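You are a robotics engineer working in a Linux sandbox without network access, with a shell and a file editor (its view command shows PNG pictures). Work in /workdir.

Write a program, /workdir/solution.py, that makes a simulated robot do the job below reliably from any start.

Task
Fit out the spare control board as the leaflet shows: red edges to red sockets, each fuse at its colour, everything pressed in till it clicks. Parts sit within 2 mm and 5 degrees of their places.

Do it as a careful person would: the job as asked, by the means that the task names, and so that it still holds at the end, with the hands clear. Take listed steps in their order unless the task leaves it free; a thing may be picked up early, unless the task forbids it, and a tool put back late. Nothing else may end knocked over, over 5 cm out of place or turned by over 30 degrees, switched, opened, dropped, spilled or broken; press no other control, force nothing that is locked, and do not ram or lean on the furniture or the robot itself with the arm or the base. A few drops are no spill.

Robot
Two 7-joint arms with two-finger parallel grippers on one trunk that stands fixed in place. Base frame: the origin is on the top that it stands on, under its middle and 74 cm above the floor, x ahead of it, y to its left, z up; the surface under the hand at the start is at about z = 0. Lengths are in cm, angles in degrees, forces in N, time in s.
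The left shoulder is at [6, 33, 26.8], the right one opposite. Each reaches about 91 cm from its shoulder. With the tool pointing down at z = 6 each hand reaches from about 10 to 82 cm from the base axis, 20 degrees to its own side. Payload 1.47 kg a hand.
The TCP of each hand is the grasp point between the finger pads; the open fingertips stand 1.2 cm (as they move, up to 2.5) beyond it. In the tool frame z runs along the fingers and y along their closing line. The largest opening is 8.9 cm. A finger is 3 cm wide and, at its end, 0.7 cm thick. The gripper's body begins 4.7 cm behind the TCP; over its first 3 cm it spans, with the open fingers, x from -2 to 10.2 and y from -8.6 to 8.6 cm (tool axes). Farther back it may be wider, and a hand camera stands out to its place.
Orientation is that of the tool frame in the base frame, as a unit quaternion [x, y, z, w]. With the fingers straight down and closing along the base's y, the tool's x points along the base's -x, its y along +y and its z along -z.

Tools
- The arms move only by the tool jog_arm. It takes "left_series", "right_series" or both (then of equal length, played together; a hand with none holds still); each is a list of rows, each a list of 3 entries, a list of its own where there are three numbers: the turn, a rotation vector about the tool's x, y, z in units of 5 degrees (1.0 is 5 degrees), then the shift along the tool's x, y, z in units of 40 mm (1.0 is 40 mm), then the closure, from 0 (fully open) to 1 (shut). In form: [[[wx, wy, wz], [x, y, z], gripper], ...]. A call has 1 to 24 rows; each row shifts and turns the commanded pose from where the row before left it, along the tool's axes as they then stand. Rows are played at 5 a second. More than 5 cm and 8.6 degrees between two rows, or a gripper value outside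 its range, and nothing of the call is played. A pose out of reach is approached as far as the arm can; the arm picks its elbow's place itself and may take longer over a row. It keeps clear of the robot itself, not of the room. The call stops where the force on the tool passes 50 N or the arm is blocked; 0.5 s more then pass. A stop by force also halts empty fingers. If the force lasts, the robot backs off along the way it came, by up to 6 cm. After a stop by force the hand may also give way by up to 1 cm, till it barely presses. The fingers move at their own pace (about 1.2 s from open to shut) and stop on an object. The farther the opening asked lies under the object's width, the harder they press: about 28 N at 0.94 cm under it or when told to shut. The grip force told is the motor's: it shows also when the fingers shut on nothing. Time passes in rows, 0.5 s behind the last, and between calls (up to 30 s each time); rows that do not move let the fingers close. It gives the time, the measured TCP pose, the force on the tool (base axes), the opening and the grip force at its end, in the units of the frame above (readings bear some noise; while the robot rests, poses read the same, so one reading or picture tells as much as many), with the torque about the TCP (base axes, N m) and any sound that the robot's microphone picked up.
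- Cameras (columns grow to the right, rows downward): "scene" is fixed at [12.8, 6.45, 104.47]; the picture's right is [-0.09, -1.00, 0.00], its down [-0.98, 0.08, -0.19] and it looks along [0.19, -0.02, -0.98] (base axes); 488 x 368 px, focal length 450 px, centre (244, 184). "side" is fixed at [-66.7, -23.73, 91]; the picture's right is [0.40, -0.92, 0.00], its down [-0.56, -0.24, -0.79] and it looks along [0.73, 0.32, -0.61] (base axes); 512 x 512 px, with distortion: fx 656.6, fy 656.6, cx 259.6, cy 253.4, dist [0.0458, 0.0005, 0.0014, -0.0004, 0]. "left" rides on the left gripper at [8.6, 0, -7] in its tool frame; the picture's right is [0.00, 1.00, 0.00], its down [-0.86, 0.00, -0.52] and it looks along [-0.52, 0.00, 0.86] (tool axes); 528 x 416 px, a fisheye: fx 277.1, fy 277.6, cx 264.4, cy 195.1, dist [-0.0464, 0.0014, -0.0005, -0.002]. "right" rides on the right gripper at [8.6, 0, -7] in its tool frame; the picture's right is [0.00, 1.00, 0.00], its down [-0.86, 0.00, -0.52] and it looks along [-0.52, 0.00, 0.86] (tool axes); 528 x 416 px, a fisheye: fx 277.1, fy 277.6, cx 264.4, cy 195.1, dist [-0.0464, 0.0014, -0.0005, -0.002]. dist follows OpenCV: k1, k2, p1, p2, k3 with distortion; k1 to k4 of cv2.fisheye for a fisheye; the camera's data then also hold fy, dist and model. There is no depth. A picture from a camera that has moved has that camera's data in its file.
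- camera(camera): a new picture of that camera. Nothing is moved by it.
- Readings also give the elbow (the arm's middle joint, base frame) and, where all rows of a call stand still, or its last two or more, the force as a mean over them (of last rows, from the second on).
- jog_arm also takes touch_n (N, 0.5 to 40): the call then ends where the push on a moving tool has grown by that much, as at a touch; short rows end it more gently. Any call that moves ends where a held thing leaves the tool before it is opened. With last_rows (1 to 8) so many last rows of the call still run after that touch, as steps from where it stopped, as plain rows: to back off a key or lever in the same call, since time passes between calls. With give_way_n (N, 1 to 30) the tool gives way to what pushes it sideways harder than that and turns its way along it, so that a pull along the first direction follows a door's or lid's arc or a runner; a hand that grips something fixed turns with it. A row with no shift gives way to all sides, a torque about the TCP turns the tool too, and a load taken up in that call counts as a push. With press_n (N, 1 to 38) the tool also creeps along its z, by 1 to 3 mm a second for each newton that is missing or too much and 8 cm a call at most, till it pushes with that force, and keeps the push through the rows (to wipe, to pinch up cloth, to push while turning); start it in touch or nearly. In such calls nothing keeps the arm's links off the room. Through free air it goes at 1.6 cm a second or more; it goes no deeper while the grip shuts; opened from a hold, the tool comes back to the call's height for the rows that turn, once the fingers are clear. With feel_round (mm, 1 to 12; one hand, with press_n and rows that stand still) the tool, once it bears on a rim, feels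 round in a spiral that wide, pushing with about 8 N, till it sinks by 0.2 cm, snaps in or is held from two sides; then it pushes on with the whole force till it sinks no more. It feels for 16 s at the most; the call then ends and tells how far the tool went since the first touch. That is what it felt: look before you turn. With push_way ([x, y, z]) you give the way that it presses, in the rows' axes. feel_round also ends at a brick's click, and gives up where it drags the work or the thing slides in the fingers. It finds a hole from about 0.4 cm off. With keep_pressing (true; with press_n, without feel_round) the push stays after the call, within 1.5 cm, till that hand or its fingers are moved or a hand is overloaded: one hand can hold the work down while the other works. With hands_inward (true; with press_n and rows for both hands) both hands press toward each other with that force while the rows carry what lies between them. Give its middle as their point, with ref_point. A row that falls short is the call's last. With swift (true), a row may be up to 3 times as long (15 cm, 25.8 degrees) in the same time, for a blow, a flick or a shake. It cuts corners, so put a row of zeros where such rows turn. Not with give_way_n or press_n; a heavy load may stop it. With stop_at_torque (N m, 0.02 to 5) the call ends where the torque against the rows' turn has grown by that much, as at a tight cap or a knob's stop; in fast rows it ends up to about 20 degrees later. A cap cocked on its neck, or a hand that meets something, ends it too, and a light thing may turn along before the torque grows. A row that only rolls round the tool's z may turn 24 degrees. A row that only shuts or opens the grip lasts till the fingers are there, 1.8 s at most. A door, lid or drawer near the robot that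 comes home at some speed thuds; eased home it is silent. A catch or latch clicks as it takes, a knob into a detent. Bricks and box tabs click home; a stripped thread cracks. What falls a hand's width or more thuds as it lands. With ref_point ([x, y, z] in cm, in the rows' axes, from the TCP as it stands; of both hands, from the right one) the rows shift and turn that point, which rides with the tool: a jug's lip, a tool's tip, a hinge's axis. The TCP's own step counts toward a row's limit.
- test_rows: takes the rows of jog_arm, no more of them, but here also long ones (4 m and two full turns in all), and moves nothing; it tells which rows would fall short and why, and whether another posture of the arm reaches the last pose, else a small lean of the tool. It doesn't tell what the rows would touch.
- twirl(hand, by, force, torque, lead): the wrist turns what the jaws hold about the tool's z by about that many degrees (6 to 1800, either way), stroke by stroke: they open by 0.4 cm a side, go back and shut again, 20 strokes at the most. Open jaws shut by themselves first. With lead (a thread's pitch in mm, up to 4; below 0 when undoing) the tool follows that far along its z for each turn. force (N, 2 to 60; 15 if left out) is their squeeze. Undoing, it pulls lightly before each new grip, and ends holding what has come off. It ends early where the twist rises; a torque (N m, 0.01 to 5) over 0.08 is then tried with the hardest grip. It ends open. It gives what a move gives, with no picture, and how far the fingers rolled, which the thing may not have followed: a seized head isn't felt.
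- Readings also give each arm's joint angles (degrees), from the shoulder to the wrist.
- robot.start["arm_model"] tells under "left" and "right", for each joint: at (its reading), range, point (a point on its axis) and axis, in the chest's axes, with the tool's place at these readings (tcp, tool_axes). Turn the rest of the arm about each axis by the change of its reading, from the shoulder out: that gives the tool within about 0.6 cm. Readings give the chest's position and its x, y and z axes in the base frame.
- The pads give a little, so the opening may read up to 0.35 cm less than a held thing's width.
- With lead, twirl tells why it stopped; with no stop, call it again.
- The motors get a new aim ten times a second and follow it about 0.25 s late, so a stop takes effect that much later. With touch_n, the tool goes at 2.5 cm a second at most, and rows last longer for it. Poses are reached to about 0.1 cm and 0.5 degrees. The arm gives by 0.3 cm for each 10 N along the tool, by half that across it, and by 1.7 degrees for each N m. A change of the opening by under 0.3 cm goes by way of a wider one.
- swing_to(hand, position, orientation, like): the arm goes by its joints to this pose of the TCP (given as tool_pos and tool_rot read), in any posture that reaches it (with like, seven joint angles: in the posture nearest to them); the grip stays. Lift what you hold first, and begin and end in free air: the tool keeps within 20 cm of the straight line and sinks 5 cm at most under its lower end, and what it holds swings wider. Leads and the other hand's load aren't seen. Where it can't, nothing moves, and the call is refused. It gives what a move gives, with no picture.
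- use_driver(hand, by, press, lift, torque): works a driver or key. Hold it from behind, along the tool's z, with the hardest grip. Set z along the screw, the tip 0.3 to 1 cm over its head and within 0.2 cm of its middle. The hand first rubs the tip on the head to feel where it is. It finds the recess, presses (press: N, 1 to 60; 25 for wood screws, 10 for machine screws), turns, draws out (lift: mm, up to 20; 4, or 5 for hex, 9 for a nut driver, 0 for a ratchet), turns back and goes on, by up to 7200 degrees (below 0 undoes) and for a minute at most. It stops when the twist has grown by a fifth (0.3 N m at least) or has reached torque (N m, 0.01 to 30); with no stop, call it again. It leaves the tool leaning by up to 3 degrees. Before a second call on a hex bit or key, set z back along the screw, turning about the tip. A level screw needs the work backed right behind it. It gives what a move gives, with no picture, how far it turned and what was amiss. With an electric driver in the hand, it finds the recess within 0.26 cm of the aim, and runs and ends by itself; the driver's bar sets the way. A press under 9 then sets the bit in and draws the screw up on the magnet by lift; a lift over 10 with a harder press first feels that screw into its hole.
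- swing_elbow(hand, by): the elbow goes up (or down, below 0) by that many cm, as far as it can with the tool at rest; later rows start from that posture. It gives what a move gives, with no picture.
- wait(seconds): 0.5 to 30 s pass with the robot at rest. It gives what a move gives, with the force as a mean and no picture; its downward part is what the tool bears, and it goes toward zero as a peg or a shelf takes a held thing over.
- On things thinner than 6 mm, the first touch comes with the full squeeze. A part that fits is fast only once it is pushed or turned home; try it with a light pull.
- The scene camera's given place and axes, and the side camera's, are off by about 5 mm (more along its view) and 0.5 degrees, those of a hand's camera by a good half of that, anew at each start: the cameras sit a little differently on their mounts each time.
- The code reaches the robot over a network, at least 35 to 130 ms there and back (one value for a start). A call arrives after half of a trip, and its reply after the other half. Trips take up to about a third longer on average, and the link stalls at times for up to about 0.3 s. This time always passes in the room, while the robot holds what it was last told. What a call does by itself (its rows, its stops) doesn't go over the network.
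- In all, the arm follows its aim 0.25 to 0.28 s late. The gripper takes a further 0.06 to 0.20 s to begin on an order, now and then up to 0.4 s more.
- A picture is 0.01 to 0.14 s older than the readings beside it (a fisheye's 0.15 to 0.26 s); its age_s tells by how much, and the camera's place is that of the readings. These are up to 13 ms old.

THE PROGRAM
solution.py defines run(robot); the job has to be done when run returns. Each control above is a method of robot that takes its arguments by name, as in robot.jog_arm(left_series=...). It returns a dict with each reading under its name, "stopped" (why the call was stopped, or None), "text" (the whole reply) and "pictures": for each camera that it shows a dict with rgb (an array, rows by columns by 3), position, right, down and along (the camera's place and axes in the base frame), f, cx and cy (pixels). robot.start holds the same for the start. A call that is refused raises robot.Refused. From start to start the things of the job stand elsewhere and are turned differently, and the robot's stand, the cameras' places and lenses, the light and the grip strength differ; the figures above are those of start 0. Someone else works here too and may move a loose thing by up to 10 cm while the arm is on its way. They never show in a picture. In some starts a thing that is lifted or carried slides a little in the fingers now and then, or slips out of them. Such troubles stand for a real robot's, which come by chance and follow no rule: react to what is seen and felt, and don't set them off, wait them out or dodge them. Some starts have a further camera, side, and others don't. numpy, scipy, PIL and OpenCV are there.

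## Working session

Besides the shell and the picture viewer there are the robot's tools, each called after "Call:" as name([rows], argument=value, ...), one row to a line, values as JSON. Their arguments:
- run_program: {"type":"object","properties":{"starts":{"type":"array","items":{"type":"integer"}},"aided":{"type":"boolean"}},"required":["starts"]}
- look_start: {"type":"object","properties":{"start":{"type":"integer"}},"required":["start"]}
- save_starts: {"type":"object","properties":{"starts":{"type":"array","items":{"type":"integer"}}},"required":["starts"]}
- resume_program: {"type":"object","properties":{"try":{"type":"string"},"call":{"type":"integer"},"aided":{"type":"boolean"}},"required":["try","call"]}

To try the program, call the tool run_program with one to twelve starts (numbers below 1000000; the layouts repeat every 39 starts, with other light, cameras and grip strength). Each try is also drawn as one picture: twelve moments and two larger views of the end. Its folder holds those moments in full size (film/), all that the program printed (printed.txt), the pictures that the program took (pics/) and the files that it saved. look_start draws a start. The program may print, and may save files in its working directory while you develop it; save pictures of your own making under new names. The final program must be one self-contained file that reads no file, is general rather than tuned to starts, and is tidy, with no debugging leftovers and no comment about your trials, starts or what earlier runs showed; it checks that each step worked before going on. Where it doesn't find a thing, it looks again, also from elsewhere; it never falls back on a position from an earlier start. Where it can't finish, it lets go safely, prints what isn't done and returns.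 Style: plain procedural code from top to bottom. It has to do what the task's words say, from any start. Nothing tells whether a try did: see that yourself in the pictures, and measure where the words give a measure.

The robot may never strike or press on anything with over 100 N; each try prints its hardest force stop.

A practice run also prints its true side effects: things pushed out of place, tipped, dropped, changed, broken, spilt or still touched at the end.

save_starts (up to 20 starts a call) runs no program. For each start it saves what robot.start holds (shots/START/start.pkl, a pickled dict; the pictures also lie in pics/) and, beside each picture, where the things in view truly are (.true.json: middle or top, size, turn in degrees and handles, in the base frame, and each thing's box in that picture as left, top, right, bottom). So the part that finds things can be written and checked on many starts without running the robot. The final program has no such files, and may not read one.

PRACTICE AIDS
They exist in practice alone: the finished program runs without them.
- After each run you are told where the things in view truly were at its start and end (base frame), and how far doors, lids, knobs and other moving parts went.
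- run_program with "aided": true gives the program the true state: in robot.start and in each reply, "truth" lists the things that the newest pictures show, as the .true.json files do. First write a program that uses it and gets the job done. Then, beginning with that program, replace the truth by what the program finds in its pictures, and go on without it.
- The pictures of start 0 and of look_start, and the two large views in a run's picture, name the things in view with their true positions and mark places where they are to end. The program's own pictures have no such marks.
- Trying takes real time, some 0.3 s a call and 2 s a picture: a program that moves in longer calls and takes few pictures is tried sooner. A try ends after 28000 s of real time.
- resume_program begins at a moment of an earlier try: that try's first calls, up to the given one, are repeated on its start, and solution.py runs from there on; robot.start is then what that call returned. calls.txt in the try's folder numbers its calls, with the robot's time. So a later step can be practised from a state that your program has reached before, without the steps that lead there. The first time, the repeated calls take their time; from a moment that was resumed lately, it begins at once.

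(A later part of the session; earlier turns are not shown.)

```bash
cd /workdir && cat src/head.py src/models.py
```

```text
"""Fits out the spare control board: five drivers, three fuses, terminal block, radio, host module and fan bridge.

The hands' cameras find the board, the leaflet and the loose parts by fitting box models to their pictures.
Each part is picked up, turned over if need be (from hand to hand, or by way of the bench), lined up over its
socket, pressed in till it clicks, and looked at once more. Lengths are in cm and angles in degrees.
"""

import time

import cv2
import numpy as np
from scipy.ndimage import gaussian_filter
from scipy.spatial.transform import Rotation

# All that is known of the robot and the things round it.
state = {}
# ---------------------------------------------------------------- the things, as boxes (cm)
# Each part has its origin under its middle at the tips of its pins, with its red edge toward -x.
# The board's x runs to the right as seen from its front, its y toward the leaflet.

COLOURS = {
    "blue": (0.14, 0.2, 0.7), "gold": (0.7, 0.47, 0.06), "sky": (0.13, 0.42, 0.72), "yellow": (0.8, 0.65, 0.1),
    "red": (0.68, 0.14, 0.14), "green": (0.2, 0.58, 0.25), "plug": (0.12, 0.4, 0.15), "purple": (0.25, 0.17, 0.45),
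    "orange": (0.7, 0.28, 0.07), "white": (0.7, 0.7, 0.68), "black": (0.1, 0.1, 0.1), "steel": (0.65, 0.65, 0.65),
    "pin": (0.55, 0.4, 0.15), "solder": (0.7, 0.6, 0.35), "red hole": (0.25, 0.03, 0.03),
    "black hole": (0.03, 0.03, 0.03), "chip": (0.16, 0.16, 0.16), "pcb": (0.1, 0.32, 0.2),
    "rust": (0.4, 0.16, 0.05), "shade": (0.2, 0.2, 0.2), "plate": (0.38, 0.39, 0.41),
    "grey": (0.56, 0.56, 0.57), "paper": (0.72, 0.7, 0.66)}
SIGNS = np.array([[x, y, z] for x in (0, 1) for y in (0, 1) for z in (0, 1)])
PITCH, PLATE_TOP, PCB_TOP, SOCKET_TOP = 0.254, 0.6, 1.56, 2.39
DRIVER_XS = (-5.7, -3.6, -1.5, 0.6, 2.7)
FUSE_YS = (-0.8, -2.4, -4.0)
DRIVERS = {"axis driver": "blue", "extruder driver": "gold"}
FUSES = {"red": "red fuse", "sky": "blue fuse", "yellow": "yellow fuse"}
# The board's pin sockets: (colour, x, y, pins).
SOCKETS = ([(colour, x + side, 2.5, 8) for x in DRIVER_XS for colour, side in (("red", -0.635), ("black", 0.635))]
           + [("red", -6.2, -2.6, 13), ("black", -1.6, -2.6, 10), ("red", 0.81, -2.6, 7), ("black", 2.59, -2.6, 7)])


def block(material, x, y, width, depth, z0, z1):
    return (material, x - width / 2, x + width / 2, y - depth / 2, y + depth / 2, z0, z1)


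def solid(*sizes):
    return block("", *sizes)


def spaced(count, pitch):
    return (np.arange(count) - (count - 1) / 2) * pitch


def ring(material, x, y, width, depth, wall, z0, z1):
    return ([block(material, x + side * (width - wall) / 2, y, wall, depth, z0, z1) for side in (-1, 1)]
            + [block(material, x, y + side * (depth - wall) / 2, width, wall, z0, z1) for side in (-1, 1)])


def module_boxes(colour, width, depth, edge, row_x, pins):
    """A small circuit board with a red edge, standing on a red and a black row of pins."""
    boxes = [block(colour, 0, 0, width, depth, 0.85, 1.0), block("red", (edge - width) / 2, 0, edge, depth, 1.0, 1.005)]
    for material, x, count in zip(("red", "black"), (-row_x, row_x), pins):
        boxes.append(block(material, x, 0, 0.24, count * PITCH - 0.01, 0.6, 0.85))
        for y in spaced(count, PITCH):
            boxes += [block("pin", x, y, 0.045, 0.045, 0, 0.6), block("solder", x, y, 0.08, 0.08, 1.0, 1.03)]
    return boxes


def heatsink_boxes(colour, floor, width, depth, top, fins):
    return ([block(floor, 0, 0, width, depth, 1.0, 1.29)]
            + [block(colour, x, 0, 0.094, depth, 1.29, top) for x in spaced(fins, (width - 0.094) / (fins - 1))])


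def board_boxes():
    boxes = [block("plate", 0.11, 0, 19.92, 13.14, 0, 0.58), block("pcb", 0.11, 0, 16.42, 10.45, 1.4, PCB_TOP),
             block("shade", 0.11, 0, 16, 10, 0.58, 1.4)]
    for colour, x, y, pins in SOCKETS:
        length = pins * PITCH + 0.135
        boxes += ring(colour, x, y, 0.39, length, 0.08, PCB_TOP, SOCKET_TOP)
        boxes += [block(colour, x, y + rib, 0.38, 0.06, PCB_TOP, SOCKET_TOP - 0.07) for rib in spaced(pins - 1, PITCH)]
        boxes.append(block(colour + " hole", x, y, 0.37, length - 0.02, PCB_TOP, SOCKET_TOP - 0.09))
    boxes += [block("chip", x, 0.86, 0.5, 0.4, PCB_TOP, PCB_TOP + 0.03) for x in DRIVER_XS]
    for x in (-7.15, 4.15):
        boxes += ring("black", x, 2.5, 0.71, 2.78, 0.13, PCB_TOP, 2.18)
    boxes += ring("green", 6.3, 2.7, 2.49, 1.37, 0.11, PCB_TOP, 2.48) + [("green", 5.1, 5.75, 2.97, 3.35, PCB_TOP, 2.4)]
    for y, colour in zip(FUSE_YS, FUSES):
        boxes += ring("black", 6.2, y, 2.05, 0.65, 0.2, PCB_TOP, SOCKET_TOP)
        boxes += [block("black hole", 6.2, y, 2.0, 0.6, PCB_TOP, SOCKET_TOP - 0.05),
                  block(colour, 4.79, y, 0.6, 0.6, PCB_TOP, PCB_TOP + 0.01)]
    return boxes


def make_model(boxes, solids=None):
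    """A drawable model from rows of (material, x0, x1, y0, y1, z0, z1); solids are its coarser shape."""
    spans = np.array([box[1:] for box in boxes], float).reshape(-1, 3, 2)
    lo, hi = spans.min(2), spans.max(2)
    names = sorted({box[0] for box in boxes})
    coarse = np.array([box[1:] for box in solids or boxes], float).reshape(-1, 3, 2)
    return {"lo": lo, "hi": hi, "corners": lo[:, None] + SIGNS * (hi - lo)[:, None],
            "bounds": (lo.min(0), hi.max(0)), "names": names,
            "material": np.array([names.index(box[0]) for box in boxes]),
            "colours": np.array([COLOURS[name] for name in names], float),
            "centres": coarse.mean(2), "halves": np.ptp(coarse, axis=2) / 2}


def make_models():
    models = {}
    for kind, colour in DRIVERS.items():
        models[kind] = make_model(
            module_boxes("white", 1.51, 2.02, 0.2, 0.635, (8, 8)) + heatsink_boxes(colour, colour, 1.09, 1.38, 2.18, 5),
            [solid(0, 0, 1.52, 2.03, 0.6, 1.0), solid(0, 0, 1.1, 1.4, 1.0, 2.2), solid(0, 0, 1.34, 1.86, 0, 0.6)])
    for colour, kind in FUSES.items():
        models[kind] = make_model(
            [block(colour, 0, 0, 1.88, 0.48, 0.64, 1.81)]
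            + [block("steel", x, 0, 0.5, 0.07, 0, 0.64) for x in (-0.47, 0.47)],
            [solid(0, 0, 1.9, 0.5, 0.64, 1.82), solid(0, 0, 1.46, 0.08, 0, 0.64)])
    models["terminal block"] = make_model(
        [block("green", 0, 0, 2.28, 1.28, 0.9, 2.24), ("plug", -0.5, 1.05, -0.485, 0.485, 0, 0.9),
         ("plug", -1.05, -0.5, -0.485, 0.17, 0, 0.9)]
        + [block("black", x, -0.64, 0.33, 0.01, 1.22, 1.71) for x in spaced(4, 0.51)]
        + [block("steel", x, 0.1, 0.25, 0.25, 2.24, 2.25) for x in spaced(4, 0.51)],
        [solid(0, 0, 2.3, 1.3, 0.9, 2.25), solid(0, 0, 2.1, 0.97, 0, 0.9)])
    models["radio module"] = make_model(
        module_boxes("black", 2.09, 2.8, 0.24, 0.89, (7, 7)) + [block("steel", 0, -0.3, 1.42, 1.74, 1.0, 1.42)],
        [solid(0, 0, 2.1, 2.8, 0.85, 1.0), solid(0, -0.3, 1.44, 1.76, 1.0, 1.42), solid(0, 0, 2.03, 1.8, 0, 0.85)])
    models["host module"] = make_model(
        module_boxes("purple", 5.49, 3.97, 0.31, 2.3, (13, 10)) + heatsink_boxes("steel", "plate", 3.39, 2.99, 2.1, 11),
        [solid(0, 0, 5.5, 4.0, 0.85, 1.0), solid(0, 0, 3.4, 3.0, 1.0, 2.1), solid(0, 0, 4.85, 3.3, 0, 0.85)])
    fan = [block("orange", 0, 0, 11.88, 4.18, 2.73, 2.98), block("rust", 0, 0, 1.3, 4.16, 2.98, 2.985)]
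    for side in (-1, 1):
        fan += [block("orange", side * 5.65, 0, 0.58, 4.18, 0.6, 2.73),
                block("orange", side * 5.65, 0, 0.3, 2.4, 0, 0.6),
                block("black", side * 2.6, 0, 3.98, 3.98, 2.98, 3.98)]
    models["fan bridge"] = make_model(fan)
    plate = block("grey", 0, 0, 17, 11, 0, PLATE_TOP)
    models["driver holder"] = make_model(
        [plate] + [block("grey", 2.78 * k, 2.8 if k % 2 else -2.8, 1.02, 1.8, 0.5, 1.38) for k in range(-2, 3)])
    models["module holder"] = make_model(
        [plate, block("grey", -3.85, 2.45, 4.3, 3, 0.5, 1.4), block("grey", 4.78, 2.45, 1.55, 2.2, 0.5, 1.4)]
        + [block("grey", 2.22 + x, -3.1, 2.3, 0.8, 0.5, 1.46) for x in spaced(3, 4.03)])
    models["board"] = make_model(
        board_boxes(),
        [solid(0.11, 0, 19.95, 13.15, 0, 0.65), solid(0.11, 0, 16.45, 10.45, 0.6, PCB_TOP + 0.03),
         solid(6.3, 2.7, 2.5, 1.4, 1, 2.48)]
        + [solid(x, y, 0.42, pins * PITCH + 0.14, 1, SOCKET_TOP) for _, x, y, pins in SOCKETS]
        + [solid(x, 2.5, 0.72, 2.8, 1, 2.2) for x in (-7.15, 4.15)]
        + [solid(6.2, y, 2.06, 0.66, 1, SOCKET_TOP) for y in FUSE_YS])
    return models


MODELS = make_models()
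BENCH = (make_model([("grey", -300, 300, -300, 300, -20, 0)]), np.eye(4))

# The ways to grip each kind: a box round its upright (width, depth, bottom, top), the axes across which it can be held
# for pressing it in, and those that only serve to carry it.
GRIPS = {**{kind: [(1.1, 1.4, 1.0, 2.2, "x", "y"), (1.52, 2.03, 0.6, 1.0, "x", "y"), (0.2, 1.0, 0, 2.18, "", "z")]
            for kind in DRIVERS},
         **{kind: [(1.9, 0.5, 0.64, 1.82, "xy", ""), (0.5, 0.08, 0, 1.82, "", "z")] for kind in FUSES.values()},
         "terminal block": [(2.3, 1.3, 0.9, 2.25, "xy", ""), (1.2, 0.5, 0, 2.25, "", "z")],
         "radio module": [(1.44, 1.2, 1.0, 1.42, "x", ""), (2.1, 2.8, 0.85, 1.0, "", "xy")],
         "host module": [(3.4, 3.0, 1.0, 2.1, "x", "y"), (5.5, 4.0, 0.85, 1.0, "", "xy")],
         "fan bridge": [(11.88, 4.18, 2.73, 2.98, "y", "")]}
# For passing a part from hand to hand: the first hand grips it below this height, the second above.
WAISTS = {**{kind: 1.42 for kind in DRIVERS}, **{kind: 1.2 for kind in FUSES.values()},
          "terminal block": 1.55, "host module": 1.42}
# The leaflet's steps: kind, seated place on the board, and height of the rim that the pins meet first.
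STEPS = ([("axis driver", (x, 2.5, 1.8), SOCKET_TOP) for x in DRIVER_XS[:4]]
         + [("extruder driver", (DRIVER_XS[4], 2.5, 1.8), SOCKET_TOP)]
         + [(kind, (6.2, y, 1.75), SOCKET_TOP) for kind, y in zip(FUSES.values(), FUSE_YS)]
         + [("terminal block", (6.3, 2.7, 1.57), 2.48), ("radio module", (1.7, -2.6, 1.8), SOCKET_TOP),
            ("host module", (-3.9, -2.6, 1.8), SOCKET_TOP), ("fan bridge", (-1.5, 2.5, 1.58), 2.18)])
PLACES = {kind: place for kind, place, _ in STEPS}
COUNTS = {kind: sum(step[0] == kind for step in STEPS) for kind, _, _ in STEPS}
EITHER_WAY_ROUND = (*FUSES.values(), "fan bridge")
# Pins in rows can slip down beside their sockets, so these parts are fitted with the fingers closing across the rows.
ON_PIN_ROWS = (*DRIVERS, "radio module", "host module")
```

```bash
cd /workdir && cat src/finding.py src/grasp.py
```

```text
# ---------------------------------------------------------------- looking round

# For each manner of looking, what the tool's tilts cost.
TILT_COSTS = {"above": {-31: 0, -15: 0.7, 0: 2}, "close": {15: 0, 0: 0.4, 28: 0.8, -20: 1.2},
              "board": {0: 0, 15: 1, -15: 1}}


def sight_cost(cameras, target):
    """Low for camera places from which nothing known stands before the target."""
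    ways = cameras - target
    lengths = np.linalg.norm(ways, axis=1)[:, None, None]
    points = target + ways[:, None] / lengths * (2.5 + (lengths - 2.5) * np.linspace(0, 1, 14)[:, None] ** 1.5)
    tall = np.minimum(box_distance(points, state["walls"]).min(1), ball_gap(points, np.zeros(14), stand_balls()))
    return 8 * (tall < 0.3) + 1.5 * (box_distance(points, state["low boxes"]).min(1) < 0)


def view_of(target, distance, manner, earlier=(), hands=HANDS, spread=45):
    """A picture of the target, from a side that the earlier views have not had; None if no hand gets near."""
    off_axis = np.radians({"above": 31, "close": 22, "board": 15}[manner])
    azimuths = np.arange(0, 360, 30) + state["random"].uniform(0, 30)
    turns = [turn("z", azimuth) @ POINT_DOWN @ turn("y", -tilt) for tilt in TILT_COSTS[manner] for azimuth in azimuths]
    lens = state["camera_in_tool"]["left"][:3, 3]
    for reach in (distance, distance + 8, distance + 18):
        local = lens + reach * np.array([-np.sin(off_axis), 0, np.cos(off_axis)])
        poses = np.array([frame(rot, target - rot @ local) for rot in turns])
        cameras = poses[:, :3, :3] @ lens + poses[:, :3, 3]
        penalties = np.repeat(list(TILT_COSTS[manner].values()), len(azimuths)) + sight_cost(cameras, target)
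        for view in earlier:
            alike = np.clip((cameras - target) @ unit(view["camera"][:3, 3] - target) / reach, -1, 1)
            penalties += np.maximum(0, spread - np.degrees(np.arccos(alike))) / 3
        options = []
        for hand in sorted(hands, key=lambda hand: hand != state["active"]):
            if not options or options[0][0] > 4.5:
                found = find_postures(hand, poses, [[0, 0, 0.8, 2.6]], state["parking"][other_hand(hand)], 1.2, 7)
                for T, (postures, costs), penalty in zip(poses, found, penalties):
                    way = np.abs((postures - joints_of(hand)) * [1, 1, 1, 1, 0.7, 0.7, 0.4]).max(1) / 60
                    totals = 0.6 * costs + way + penalty + 1.0 * (hand != state["active"])
                    if len(totals) and penalty < 8:
                        options.append((totals.min(), hand, T, postures[np.argsort(totals)]))
                options.sort(key=lambda option: option[0])
        for _, hand, T, postures in options[:3]:
            take_up(hand)
            if state["closure"][hand] < 1:
                set_gap(hand, 0)
            if travel(hand, T, postures):
                return look(hand)
    return None


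def note_room(views):
    """Finds the leaflet anew, and lists it with the walls that stand round the bench."""
    board, leaflet = state["board"], find_leaflet(views)
    state["leaflet"] = leaflet
    state["walls"] = [(board @ frame(None, [0, 92, 0]), np.array([300, 50, 300])),
                      (board @ frame(None, [-111, 0, 0]), np.array([50, 300, 300])),
                      (board @ frame(None, [95, 32, 13]), np.array([28, 12, 14])),
                      (leaflet @ PANEL @ frame(None, [0, 16.2, -0.2]), np.array([21, 16.3, 0.5])),
                      (leaflet @ frame(None, [0, 5, 6.7]), np.array([21, 5, 6.6]))]


def first_look():
    """Finds the board and the leaflet, with the hands high and their cameras turned this way and that."""
    views = [make_view(name, picture) for name, picture in state["readings"]["pictures"].items()]
    for hand in HANDS:
        state["closure"][hand] = 1.0
    wrist = frame(None, [0, 0, -17])
    high = {hand: shifted(T, max(0, 30 - T[2, 3]) * UP) for hand, T in state["tool"].items()}
    for pitch, roll in ((35, 0), (10, 25), (10, -25), (-20, 0)):
        for hand in HANDS:
            jog(hand, high[hand] @ wrist @ frame(turn("x", roll) @ turn("y", pitch)) @ inverse(wrist), step=3)
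            views.append(look(hand))
        state["board"] = find_board(views)
        if state["board"] is not None:
            note_room(views)
            return views
    return None


def board_views(hand):
    """Close pictures of the board from three sides, each of which improves what is known of the camera's mount."""
    views = []
    for _ in range(3):
        view = view_of(apply(state["board"], [0, 0, 1.5]), 15, "board", views, [hand], 30)
        if view is not None:
            sight_board(view, [(ROUGH, 5), (MEDIUM, 4), (FINE, 5)])
            calibrate()
            views.append(view)
    return views


def recalibrate(close, views):
    """Fits the board anew in its close views, now that the mounts are nearly known; the fingertips help."""
    for hand in HANDS:
        sight_fingertips(hand, views)
    for _ in range(3):
        state["sightings"] = {hand: [] for hand in HANDS}
        for view in close:
            sight_board(view, [(MEDIUM, 3), (FINE, 6)])
        calibrate()
    trace("calibrated", state["fingertips"], state["mount"])


def survey(views, first_time=False):
    """Looks over the whole bench, finds the holders and maps what else lies there."""
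    close = []
    for hand, places in zip(HANDS, ([(-27, -12), (-27, 10), (0, 10)], [(0, -14), (27, -12), (27, 10)])):
        if first_time:
            close += board_views(hand)
        views += filter(None, [view_of(apply(state["board"], [x, y, 0]), 30, "above") for x, y in places])
    views = [view for view in views if view["name"] in HANDS] + close
    if first_time:
        recalibrate(close, views)
        for view in views:
            view["camera"] = view["nominal"] @ state["mount"][view["name"]]
        note_room(views)
    state["holders"], state["tried"] = find_holders(views), []
    clear_map()
    update_map(views)
    note_obstacles()


def glance(at):
    """Maps the surroundings of a place anew."""
    update_map(list(filter(None, [view_of(at * [1, 1, 0], 30, "above")])))
    note_obstacles()


def settled(kind, T):
    """The pose levelled, where it is nearly so, and set on what it lies on."""
    model, rises = MODELS[kind], np.arange(-0.34, 0.35, 0.02)
    middle = apply(T, middle_of(model))
    rot = T[:3, :3] @ tilting(unit(T[2, :3] * (np.abs(T[2, :3]) > 0.075)), T[2, :3])
    levelled = frame(rot, middle - rot @ middle_of(model))
    ground = solids_near([BENCH] + scenery(state["parts"]), middle, radius_of(kind) + 4)
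    gaps = separation([shifted(levelled, rise * UP) for rise in rises], model, ground)
    lowest = (gaps.min(1, initial=9) > -0.015).argmax()
    sure = lowest > 0 and (gaps[lowest - 1].argmin() == 0 or abs(rises[lowest]) < 0.15)
    return shifted(levelled, sure * rises[lowest] * UP)


def refit(part, views, spread):
    """Fits a part that lies still to new views, and tells whether it is there."""
    kind, T, screens = part["kind"], part["pose"], scenery([part])
    for levels in ([(ROUGH, 3), (MEDIUM, 3)], [(FINE, 4)]):
        T = settled(kind, T)
        anchor = (T, 30 * firmness_of([spread, spread, 0.04], [2, 2, 40 * spread]))
        T = fit(MODELS[kind], T, views, levels, anchor, screens)[0]
    verdict = judge(kind, T, views, screens)
    trace("refit", part, (T, verdict))
    distance, angle = apart(T, part["pose"])
    likely = verdict["fine"] > 0.15 and verdict["hue"] > 0.75 and verdict["lead"] > 0.1
    there = verdict["good"] or (likely and distance < 0.15 and angle < 3)
    if there:
        part["pose"] = T
    return there


def loose_parts():
    return [part for part in state["parts"] if not part["seated"]]


def forget(part):
    state["parts"] = [other for other in state["parts"] if other is not part]


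def lose(part, at):
    """Notes that a part is not where it was thought to be, and where to look for it first."""
    forget(part)
    state["hints"].append(np.array(at))
    state["tried"] = [place for place in state["tried"] if np.linalg.norm(place - at) > 15]


def still_wanted(kind):
    return COUNTS[kind] - sum(part["kind"] == kind and part["seated"] for part in state["parts"])


def identify(views, near):
    """The part that best explains the strange thing near this point, or None."""
    steps = np.arange(-2, 2.1, 0.1)
    points = grid(near[0] + steps, near[1] + steps, near[2:])[:, :, 0]
    areas = np.mean([[sampled(view, layer * view["judged"], points).sum() / 100 for layer in cv2.split(view["strange"])]
                     for view in views], 0)
    best, most = None, 0
    for kind in KEY_COLOURS:
        own, known = hue_layer(areas, kind), sum(part["kind"] == kind for part in state["parts"])
        wanted = still_wanted(kind) and (known < COUNTS[kind] or own > 0.3 * areas[0])
        coloured = own > 0.25 * min(1.0, 0.3 * areas[0]) + 0.4 * areas[1:].max()
        plain = (kind in DRIVERS or kind == "radio module") and areas[1:].max() < 0.35 * areas[0]
        if wanted and (coloured or plain) and areas[0] > 0.5 * min(radius_of(kind), 3) ** 2:
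            T = recognise(views, near, kind)
            verdict = judge(kind, T, views, scenery())
            trace("identify", (kind, near, areas), (T, verdict))
            part = {"kind": kind, "pose": T, "seated": False}
            apart_from_known = all(np.linalg.norm(centre_of(part) - centre_of(other)) > 1 for other in state["parts"])
            in_the_open = not len(solids_near(scenery(), centre_of(part), 0.01)[0])
            clear = verdict["good"] and verdict["fine"] > 0.35 and verdict["hue"] > 0.35
            if clear and apart_from_known and in_the_open and verdict["gain"] > max(most, 60 * radius_of(kind) ** 2):
                best, most = part, verdict["gain"]
    return best


def close_views(at, size):
    """Pictures from two sides of a thing of this radius."""
    views = []
    for _ in range(2):
        views += filter(None, [view_of(at, 13 + 1.6 * size, "close", views)])
    return views


def inspect(at, size):
    """Looks closely at a place, and brings what is known of the things there up to date."""
    state["tried"].append(at)
    views = close_views(at, size)
    if len(views) < 2:
        return
    for holder in state["holders"]:
        if np.abs(apply(inverse(holder["pose"]), at)[:2] / (11, 8)).max() < 1:
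            T, share = fit_flat(MODELS[holder["kind"]], holder["pose"], views, scenery([holder]))
            holder["pose"] = T if share > 0.15 else holder["pose"]
    for part in loose_parts():
        if np.linalg.norm((centre_of(part) - at)[:2]) < 4 and not refit(part, views, 0.2):
            forget(part)
    update_map(views)
    done = []
    for _ in range(4):
        peaks = [peak for peak in map_peaks(state["map"]["layers"][..., 0], 0.5, 0.15)[0]
                 if np.linalg.norm((peak - at)[:2]) < 3.5 + size
                 and all(np.linalg.norm(peak - other) > 1.5 for other in done)]
        if not peaks:
            break
        peak = min(peaks, key=lambda peak: np.linalg.norm(peak - at))
        part = identify(views, peak)
        if part is None or np.linalg.norm(centre_of(part) - peak) < radius_of(part["kind"]):
            done.append(peak)
        if part is not None:
            same = [other for other in loose_parts() if other["kind"] == part["kind"]]
            if len(same) >= still_wanted(part["kind"]):
                forget(same[0])
            state["parts"].append(part)
            refit(part, views, 0.1)
            update_map(views)
    for part in loose_parts():
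        part["inspected"] = part.get("inspected") or np.linalg.norm((centre_of(part) - at)[:2]) < 1 + 1.2 * size
    note_obstacles()


def likeliest_place(kind):
    """Where on the map a part of this kind most likely lies, and how likely."""
    layers, sigma = state["map"]["layers"], 0.45 * radius_of(kind)
    own = hue_layer(layers, kind)
    layer = own + (0.6 * layers[..., 0] - 0.5 * layers[..., 1:].max(-1) if kind == "radio module"
                   else 0.1 * layers[..., 0])
    places, heights = map_peaks(layer, sigma, 0.02)
    for place in state["tried"]:
        heights = heights * np.where(np.linalg.norm((places - place)[:, :2], axis=1) < 2.5, 0.15, 1)
    return (places[heights.argmax()], heights.max()) if len(places) else (None, 0)


def least_seen_place():
    chart = state["map"]
    local = apply(inverse(state["board"]), chart["points"])
    unseen = chart["inside"] * np.exp(-chart["weight"] / 0.15) * (np.abs(local[..., :2]) < (44, 26)).all(-1)
    unseen = blur(unseen, 3 / CELL) * state["random"].uniform(0.5, 1, unseen.shape)
    return chart["points"].reshape(-1, 3)[unseen.argmax()]


def check_board():
    """Inspects whatever unknown thing lies on the board."""
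    for _ in range(3):
        peaks = [peak for peak in map_peaks(state["map"]["layers"][..., 0], 0.5, 0.4)[0]
                 if (np.abs(apply(inverse(state["board"]), peak)[:2]) < (10, 7)).all()
                 and all(np.linalg.norm((peak - place)[:2]) > 1.5 for place in state["tried"])]
        if peaks:
            inspect(peaks[0], 1.5)


def find_part(kind):
    """A loose part of this kind, seen from close by; None if it is nowhere to be found."""
    while state["hints"]:
        glance(state["hints"].pop())
        check_board()
    for attempt in range(1, 30):
        known = [part for part in loose_parts() if part["kind"] == kind]
        part = min(known, key=lambda part: apart(part["pose"], state["board"])[0], default=None)
        place, likelihood = likeliest_place(kind)
        if part is not None and part.get("inspected"):
            return part
        if part is not None:
            part["inspected"] = True
            inspect(centre_of(part), radius_of(kind))
        elif attempt % 10 == 0:
            survey([])
        elif place is None or (likelihood < 0.1 and attempt % 2):
            glance(least_seen_place())
        else:
            inspect(place, radius_of(kind))
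    return None


# ---------------------------------------------------------------- choosing grasps


def opening_for(width, tight=False):
    """How wide the fingers stand to pass something this wide; tight is for leaving a part in its seat."""
    return width + min(0.45 if tight else 0.8, width)


def solids_near(things, point, reach, grow=0.0):
    """Axes, centres and half sizes of those solids of (model, pose) pairs that come this near the point."""
    axes = np.concatenate([np.broadcast_to(T[:3, :3], (len(model["halves"]), 3, 3)) for model, T in things])
    centres = np.concatenate([apply(T, model["centres"]) for model, T in things])
    halves = np.concatenate([model["halves"] for model, _ in things]) + [grow, grow, 0]
    outside = np.abs(((point - centres)[:, None] @ axes)[:, 0]) - halves
    near = np.linalg.norm(np.maximum(outside, 0), axis=1) < reach
    return axes[near], centres[near], halves[near]


def separation(poses, model, solids):
    """Gaps (poses, solids) between a model in these poses and each solid; below 0 where they overlap."""
    axes, centres, halves = (np.float32(array) for array in solids)
    poses = np.float32(poses)
    own = axes.transpose(0, 2, 1) @ poses[:, None, :3, :3]
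    offsets = (centres - poses[:, None, :3, 3]) @ poses[:, :3, :3]
    straight = np.broadcast_to(np.eye(3, dtype=np.float32), own.shape)
    crossed = np.cross(straight[:, :, :, None], own[:, :, None]).reshape(*own.shape[:2], 9, 3)
    lengths = np.linalg.norm(crossed, axis=-1, keepdims=True)
    ways = np.concatenate([straight, own, np.where(lengths > 0.01, crossed / (lengths + 1e-9), straight[:, :, :1])], 2)
    reach = (np.abs(ways @ own.swapaxes(2, 3)) * halves[:, None]).sum(-1, keepdims=True)
    between = (ways * offsets[:, :, None]).sum(-1, keepdims=True)
    between = between - np.tensordot(ways, np.float32(model["centres"]), (3, 1))
    return (np.abs(between) - np.tensordot(np.abs(ways), np.float32(model["halves"]), (3, 1)) - reach).max(2).min(-1)


def risk_of(gaps):
    return (2 * np.exp(-np.maximum(gaps, 0) / 0.07) + 30 * np.maximum(-gaps, 0)).sum(-1)


def finger_sweep(width, at_seat=False):
    """The room that the fingers take as they shut on something this wide, or open from it.

    At the seat they open less, and must not straddle a neighbour that is as wide as the part.
    """
    tip, inner, outer = finger_tip(width), max(0, width / 2 - 0.35 * at_seat), opening_for(width, at_seat) / 2
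    return make_model([("black", -half, half, side * inner, side * (outer + thick), tip - 4.5, tip - back)
                       for side in (-1, 1) for half, thick, back in ((1.5, 0.62, 0), (0.8, 1.3, 0.7))])


def grips_of(kind, pressing):
    for width, depth, bottom, top, firm_axes, other_axes in GRIPS[kind]:
        half = np.array([width, depth, top - bottom]) / 2
        for axis in map("xyz".index, firm_axes + ("" if pressing else other_axes)):
            yield {"centre": (bottom + top) / 2 * UP, "half": half, "axis": axis, "width": 2 * half[axis]}


def grip_frames(grip, samples):
    """Tool frames in the part's frame for rows of (angle about the closing line, sideways shift, depth)."""
    closing, first, second = np.roll(np.eye(3), -grip["axis"], 0)
    angle = np.radians(samples[:, :1])
    along = np.cos(angle) * first + np.sin(angle) * second
    across = np.cross(closing, along)
    tools = np.tile(np.eye(4), (len(samples), 1, 1))
    tools[:, :3, 0], tools[:, :3, 1], tools[:, :3, 2] = across, closing, along
    tools[:, :3, 3] = grip["centre"] + across * samples[:, 1:2] + along * (samples[:, 2:3] - finger_tip(grip["width"]))
    return tools


def lean_of(tools):
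    return np.degrees(np.arccos(np.clip(-tools[:, 2, 2], -1, 1)))


def hold_cost(grip, tools, pressing):
    """Low where the pads cover much of the grip's faces and, for pressing the part in, lie near its upright.

    A flat grip must not be pressed at a slant, or it pivots.
    Also gives the bite: how far the faces reach in between the pads.
    """
    half, axis = grip["half"], grip["axis"]
    steps = [np.linspace(-1, 1, int(np.clip(half[i] * 16, 3, 40))) if i != axis else [0] for i in range(3)]
    face = grip["centre"] + grid(*steps).reshape(-1, 3) * half
    local = (face - tools[:, None, :3, 3]) @ tools[:, :3, :3]
    behind = finger_tip(grip["width"]) - local[..., 2]
    inside = np.minimum(1.5 - np.abs(local[..., 0]), np.minimum(behind, 2.6 - behind))
    bite = inside.max(1)
    weights = np.clip(inside / 0.15, 0, 1) + 1e-9
    weights /= weights.sum(1, keepdims=True)
    middle = weights @ face
    spread = np.sqrt((weights * ((face - middle[:, None]) ** 2).sum(-1)).sum(1))
    lever = np.linalg.norm(middle[:, :2], axis=1)
    cost = 1.5 * np.exp(-np.maximum(bite - 0.15, 0) / 0.12) + 80 * np.maximum(0.15 - bite, 0)
    cost += 0.2 / (np.maximum(bite, 0) + 0.3) + 0.1 / (spread + 0.05)
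    if pressing:
        cost += np.minimum(0.6 * (lever / (spread + 0.3)) ** 2, 4) + 0.5 * max(0, half[axis] / half[1 - axis] - 1.5)
        cost += 1.5 * (half[2] < 0.25) * (bite < 0.6) * (lean_of(tools) / 28) ** 4
    return cost, bite


def lean_cost(tools):
    lean = lean_of(tools)
    return (lean / 60) ** 2 + (np.maximum(lean - 61, 0) / 3) ** 2 + 3 * tools[:, 2, 1] ** 2


def find_grasps(kind, places, zone=(-20, 20), pressing=False):
    """Grasps that fit the part in all these places, each a pose and the solids round it; best first.

    zone gives the heights, on the part, between which the fingers have to stay.
    With pressing, the last place is the seat.
    """
    model, grasps, random = MODELS[kind], [], state["random"]
    for grip in grips_of(kind, pressing):
        axis, fingers = grip["axis"], finger_sweep(grip["width"])
        sweeps = [fingers] * (len(places) - 1) + [finger_sweep(grip["width"], pressing)]
        wider = (np.abs(model["centres"] - grip["centre"]) + model["halves"] - grip["half"])[:, axis] > 0.03
        centres = np.vstack([model["centres"][wider], (zone[0] - 20) * UP, (zone[1] + 20) * UP])
        halves = np.vstack([model["halves"][wider], np.full((2, 3), 20)])
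        own = np.tile(np.eye(3), (len(centres), 1, 1)), centres, halves
        angles = np.arange(0, 360, 10.0)[:, None]
        tools = grip_frames(grip, angles * [1, 0, 0])
        angles = angles[np.max([lean_cost(pose @ tools) for pose, _ in places], 0) < 12]
        if not len(angles) or (axis == 2 and zone[1] < 20):
            continue
        best = angles * [1, 0, 0]
        for spread in (1, 0.5, 0.25, 0.12, 0.06, 0.03):
            samples = best[:, None] + random.normal(0, spread * np.array([12, 1.2, 0.8]), (len(best), 32, 3))
            samples[:, 0] = best
            samples[..., 0] = np.clip(samples[..., 0], angles - 5, angles + 5)
            samples = samples.reshape(-1, 3)
            tools = grip_frames(grip, samples)
            costs, bites = hold_cost(grip, tools, pressing)
            costs += risk_of(separation(tools, fingers, own))
            for (pose, solids), sweep in zip(places, sweeps):
                costs += lean_cost(pose @ tools) + risk_of(separation(pose @ tools, sweep, solids))
            rows = np.arange(len(best)) * 32 + costs.reshape(-1, 32).argmin(1)
            best = samples[rows]
        grasps += [dict(grip, cost=costs[row], bite=bites[row], tool=tools[row] @ flip)
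                   for row in rows for flip in (np.eye(4), HALF_TURN) if costs[row] < 12]
    return sorted(grasps, key=lambda grasp: grasp["cost"])[:72]
```

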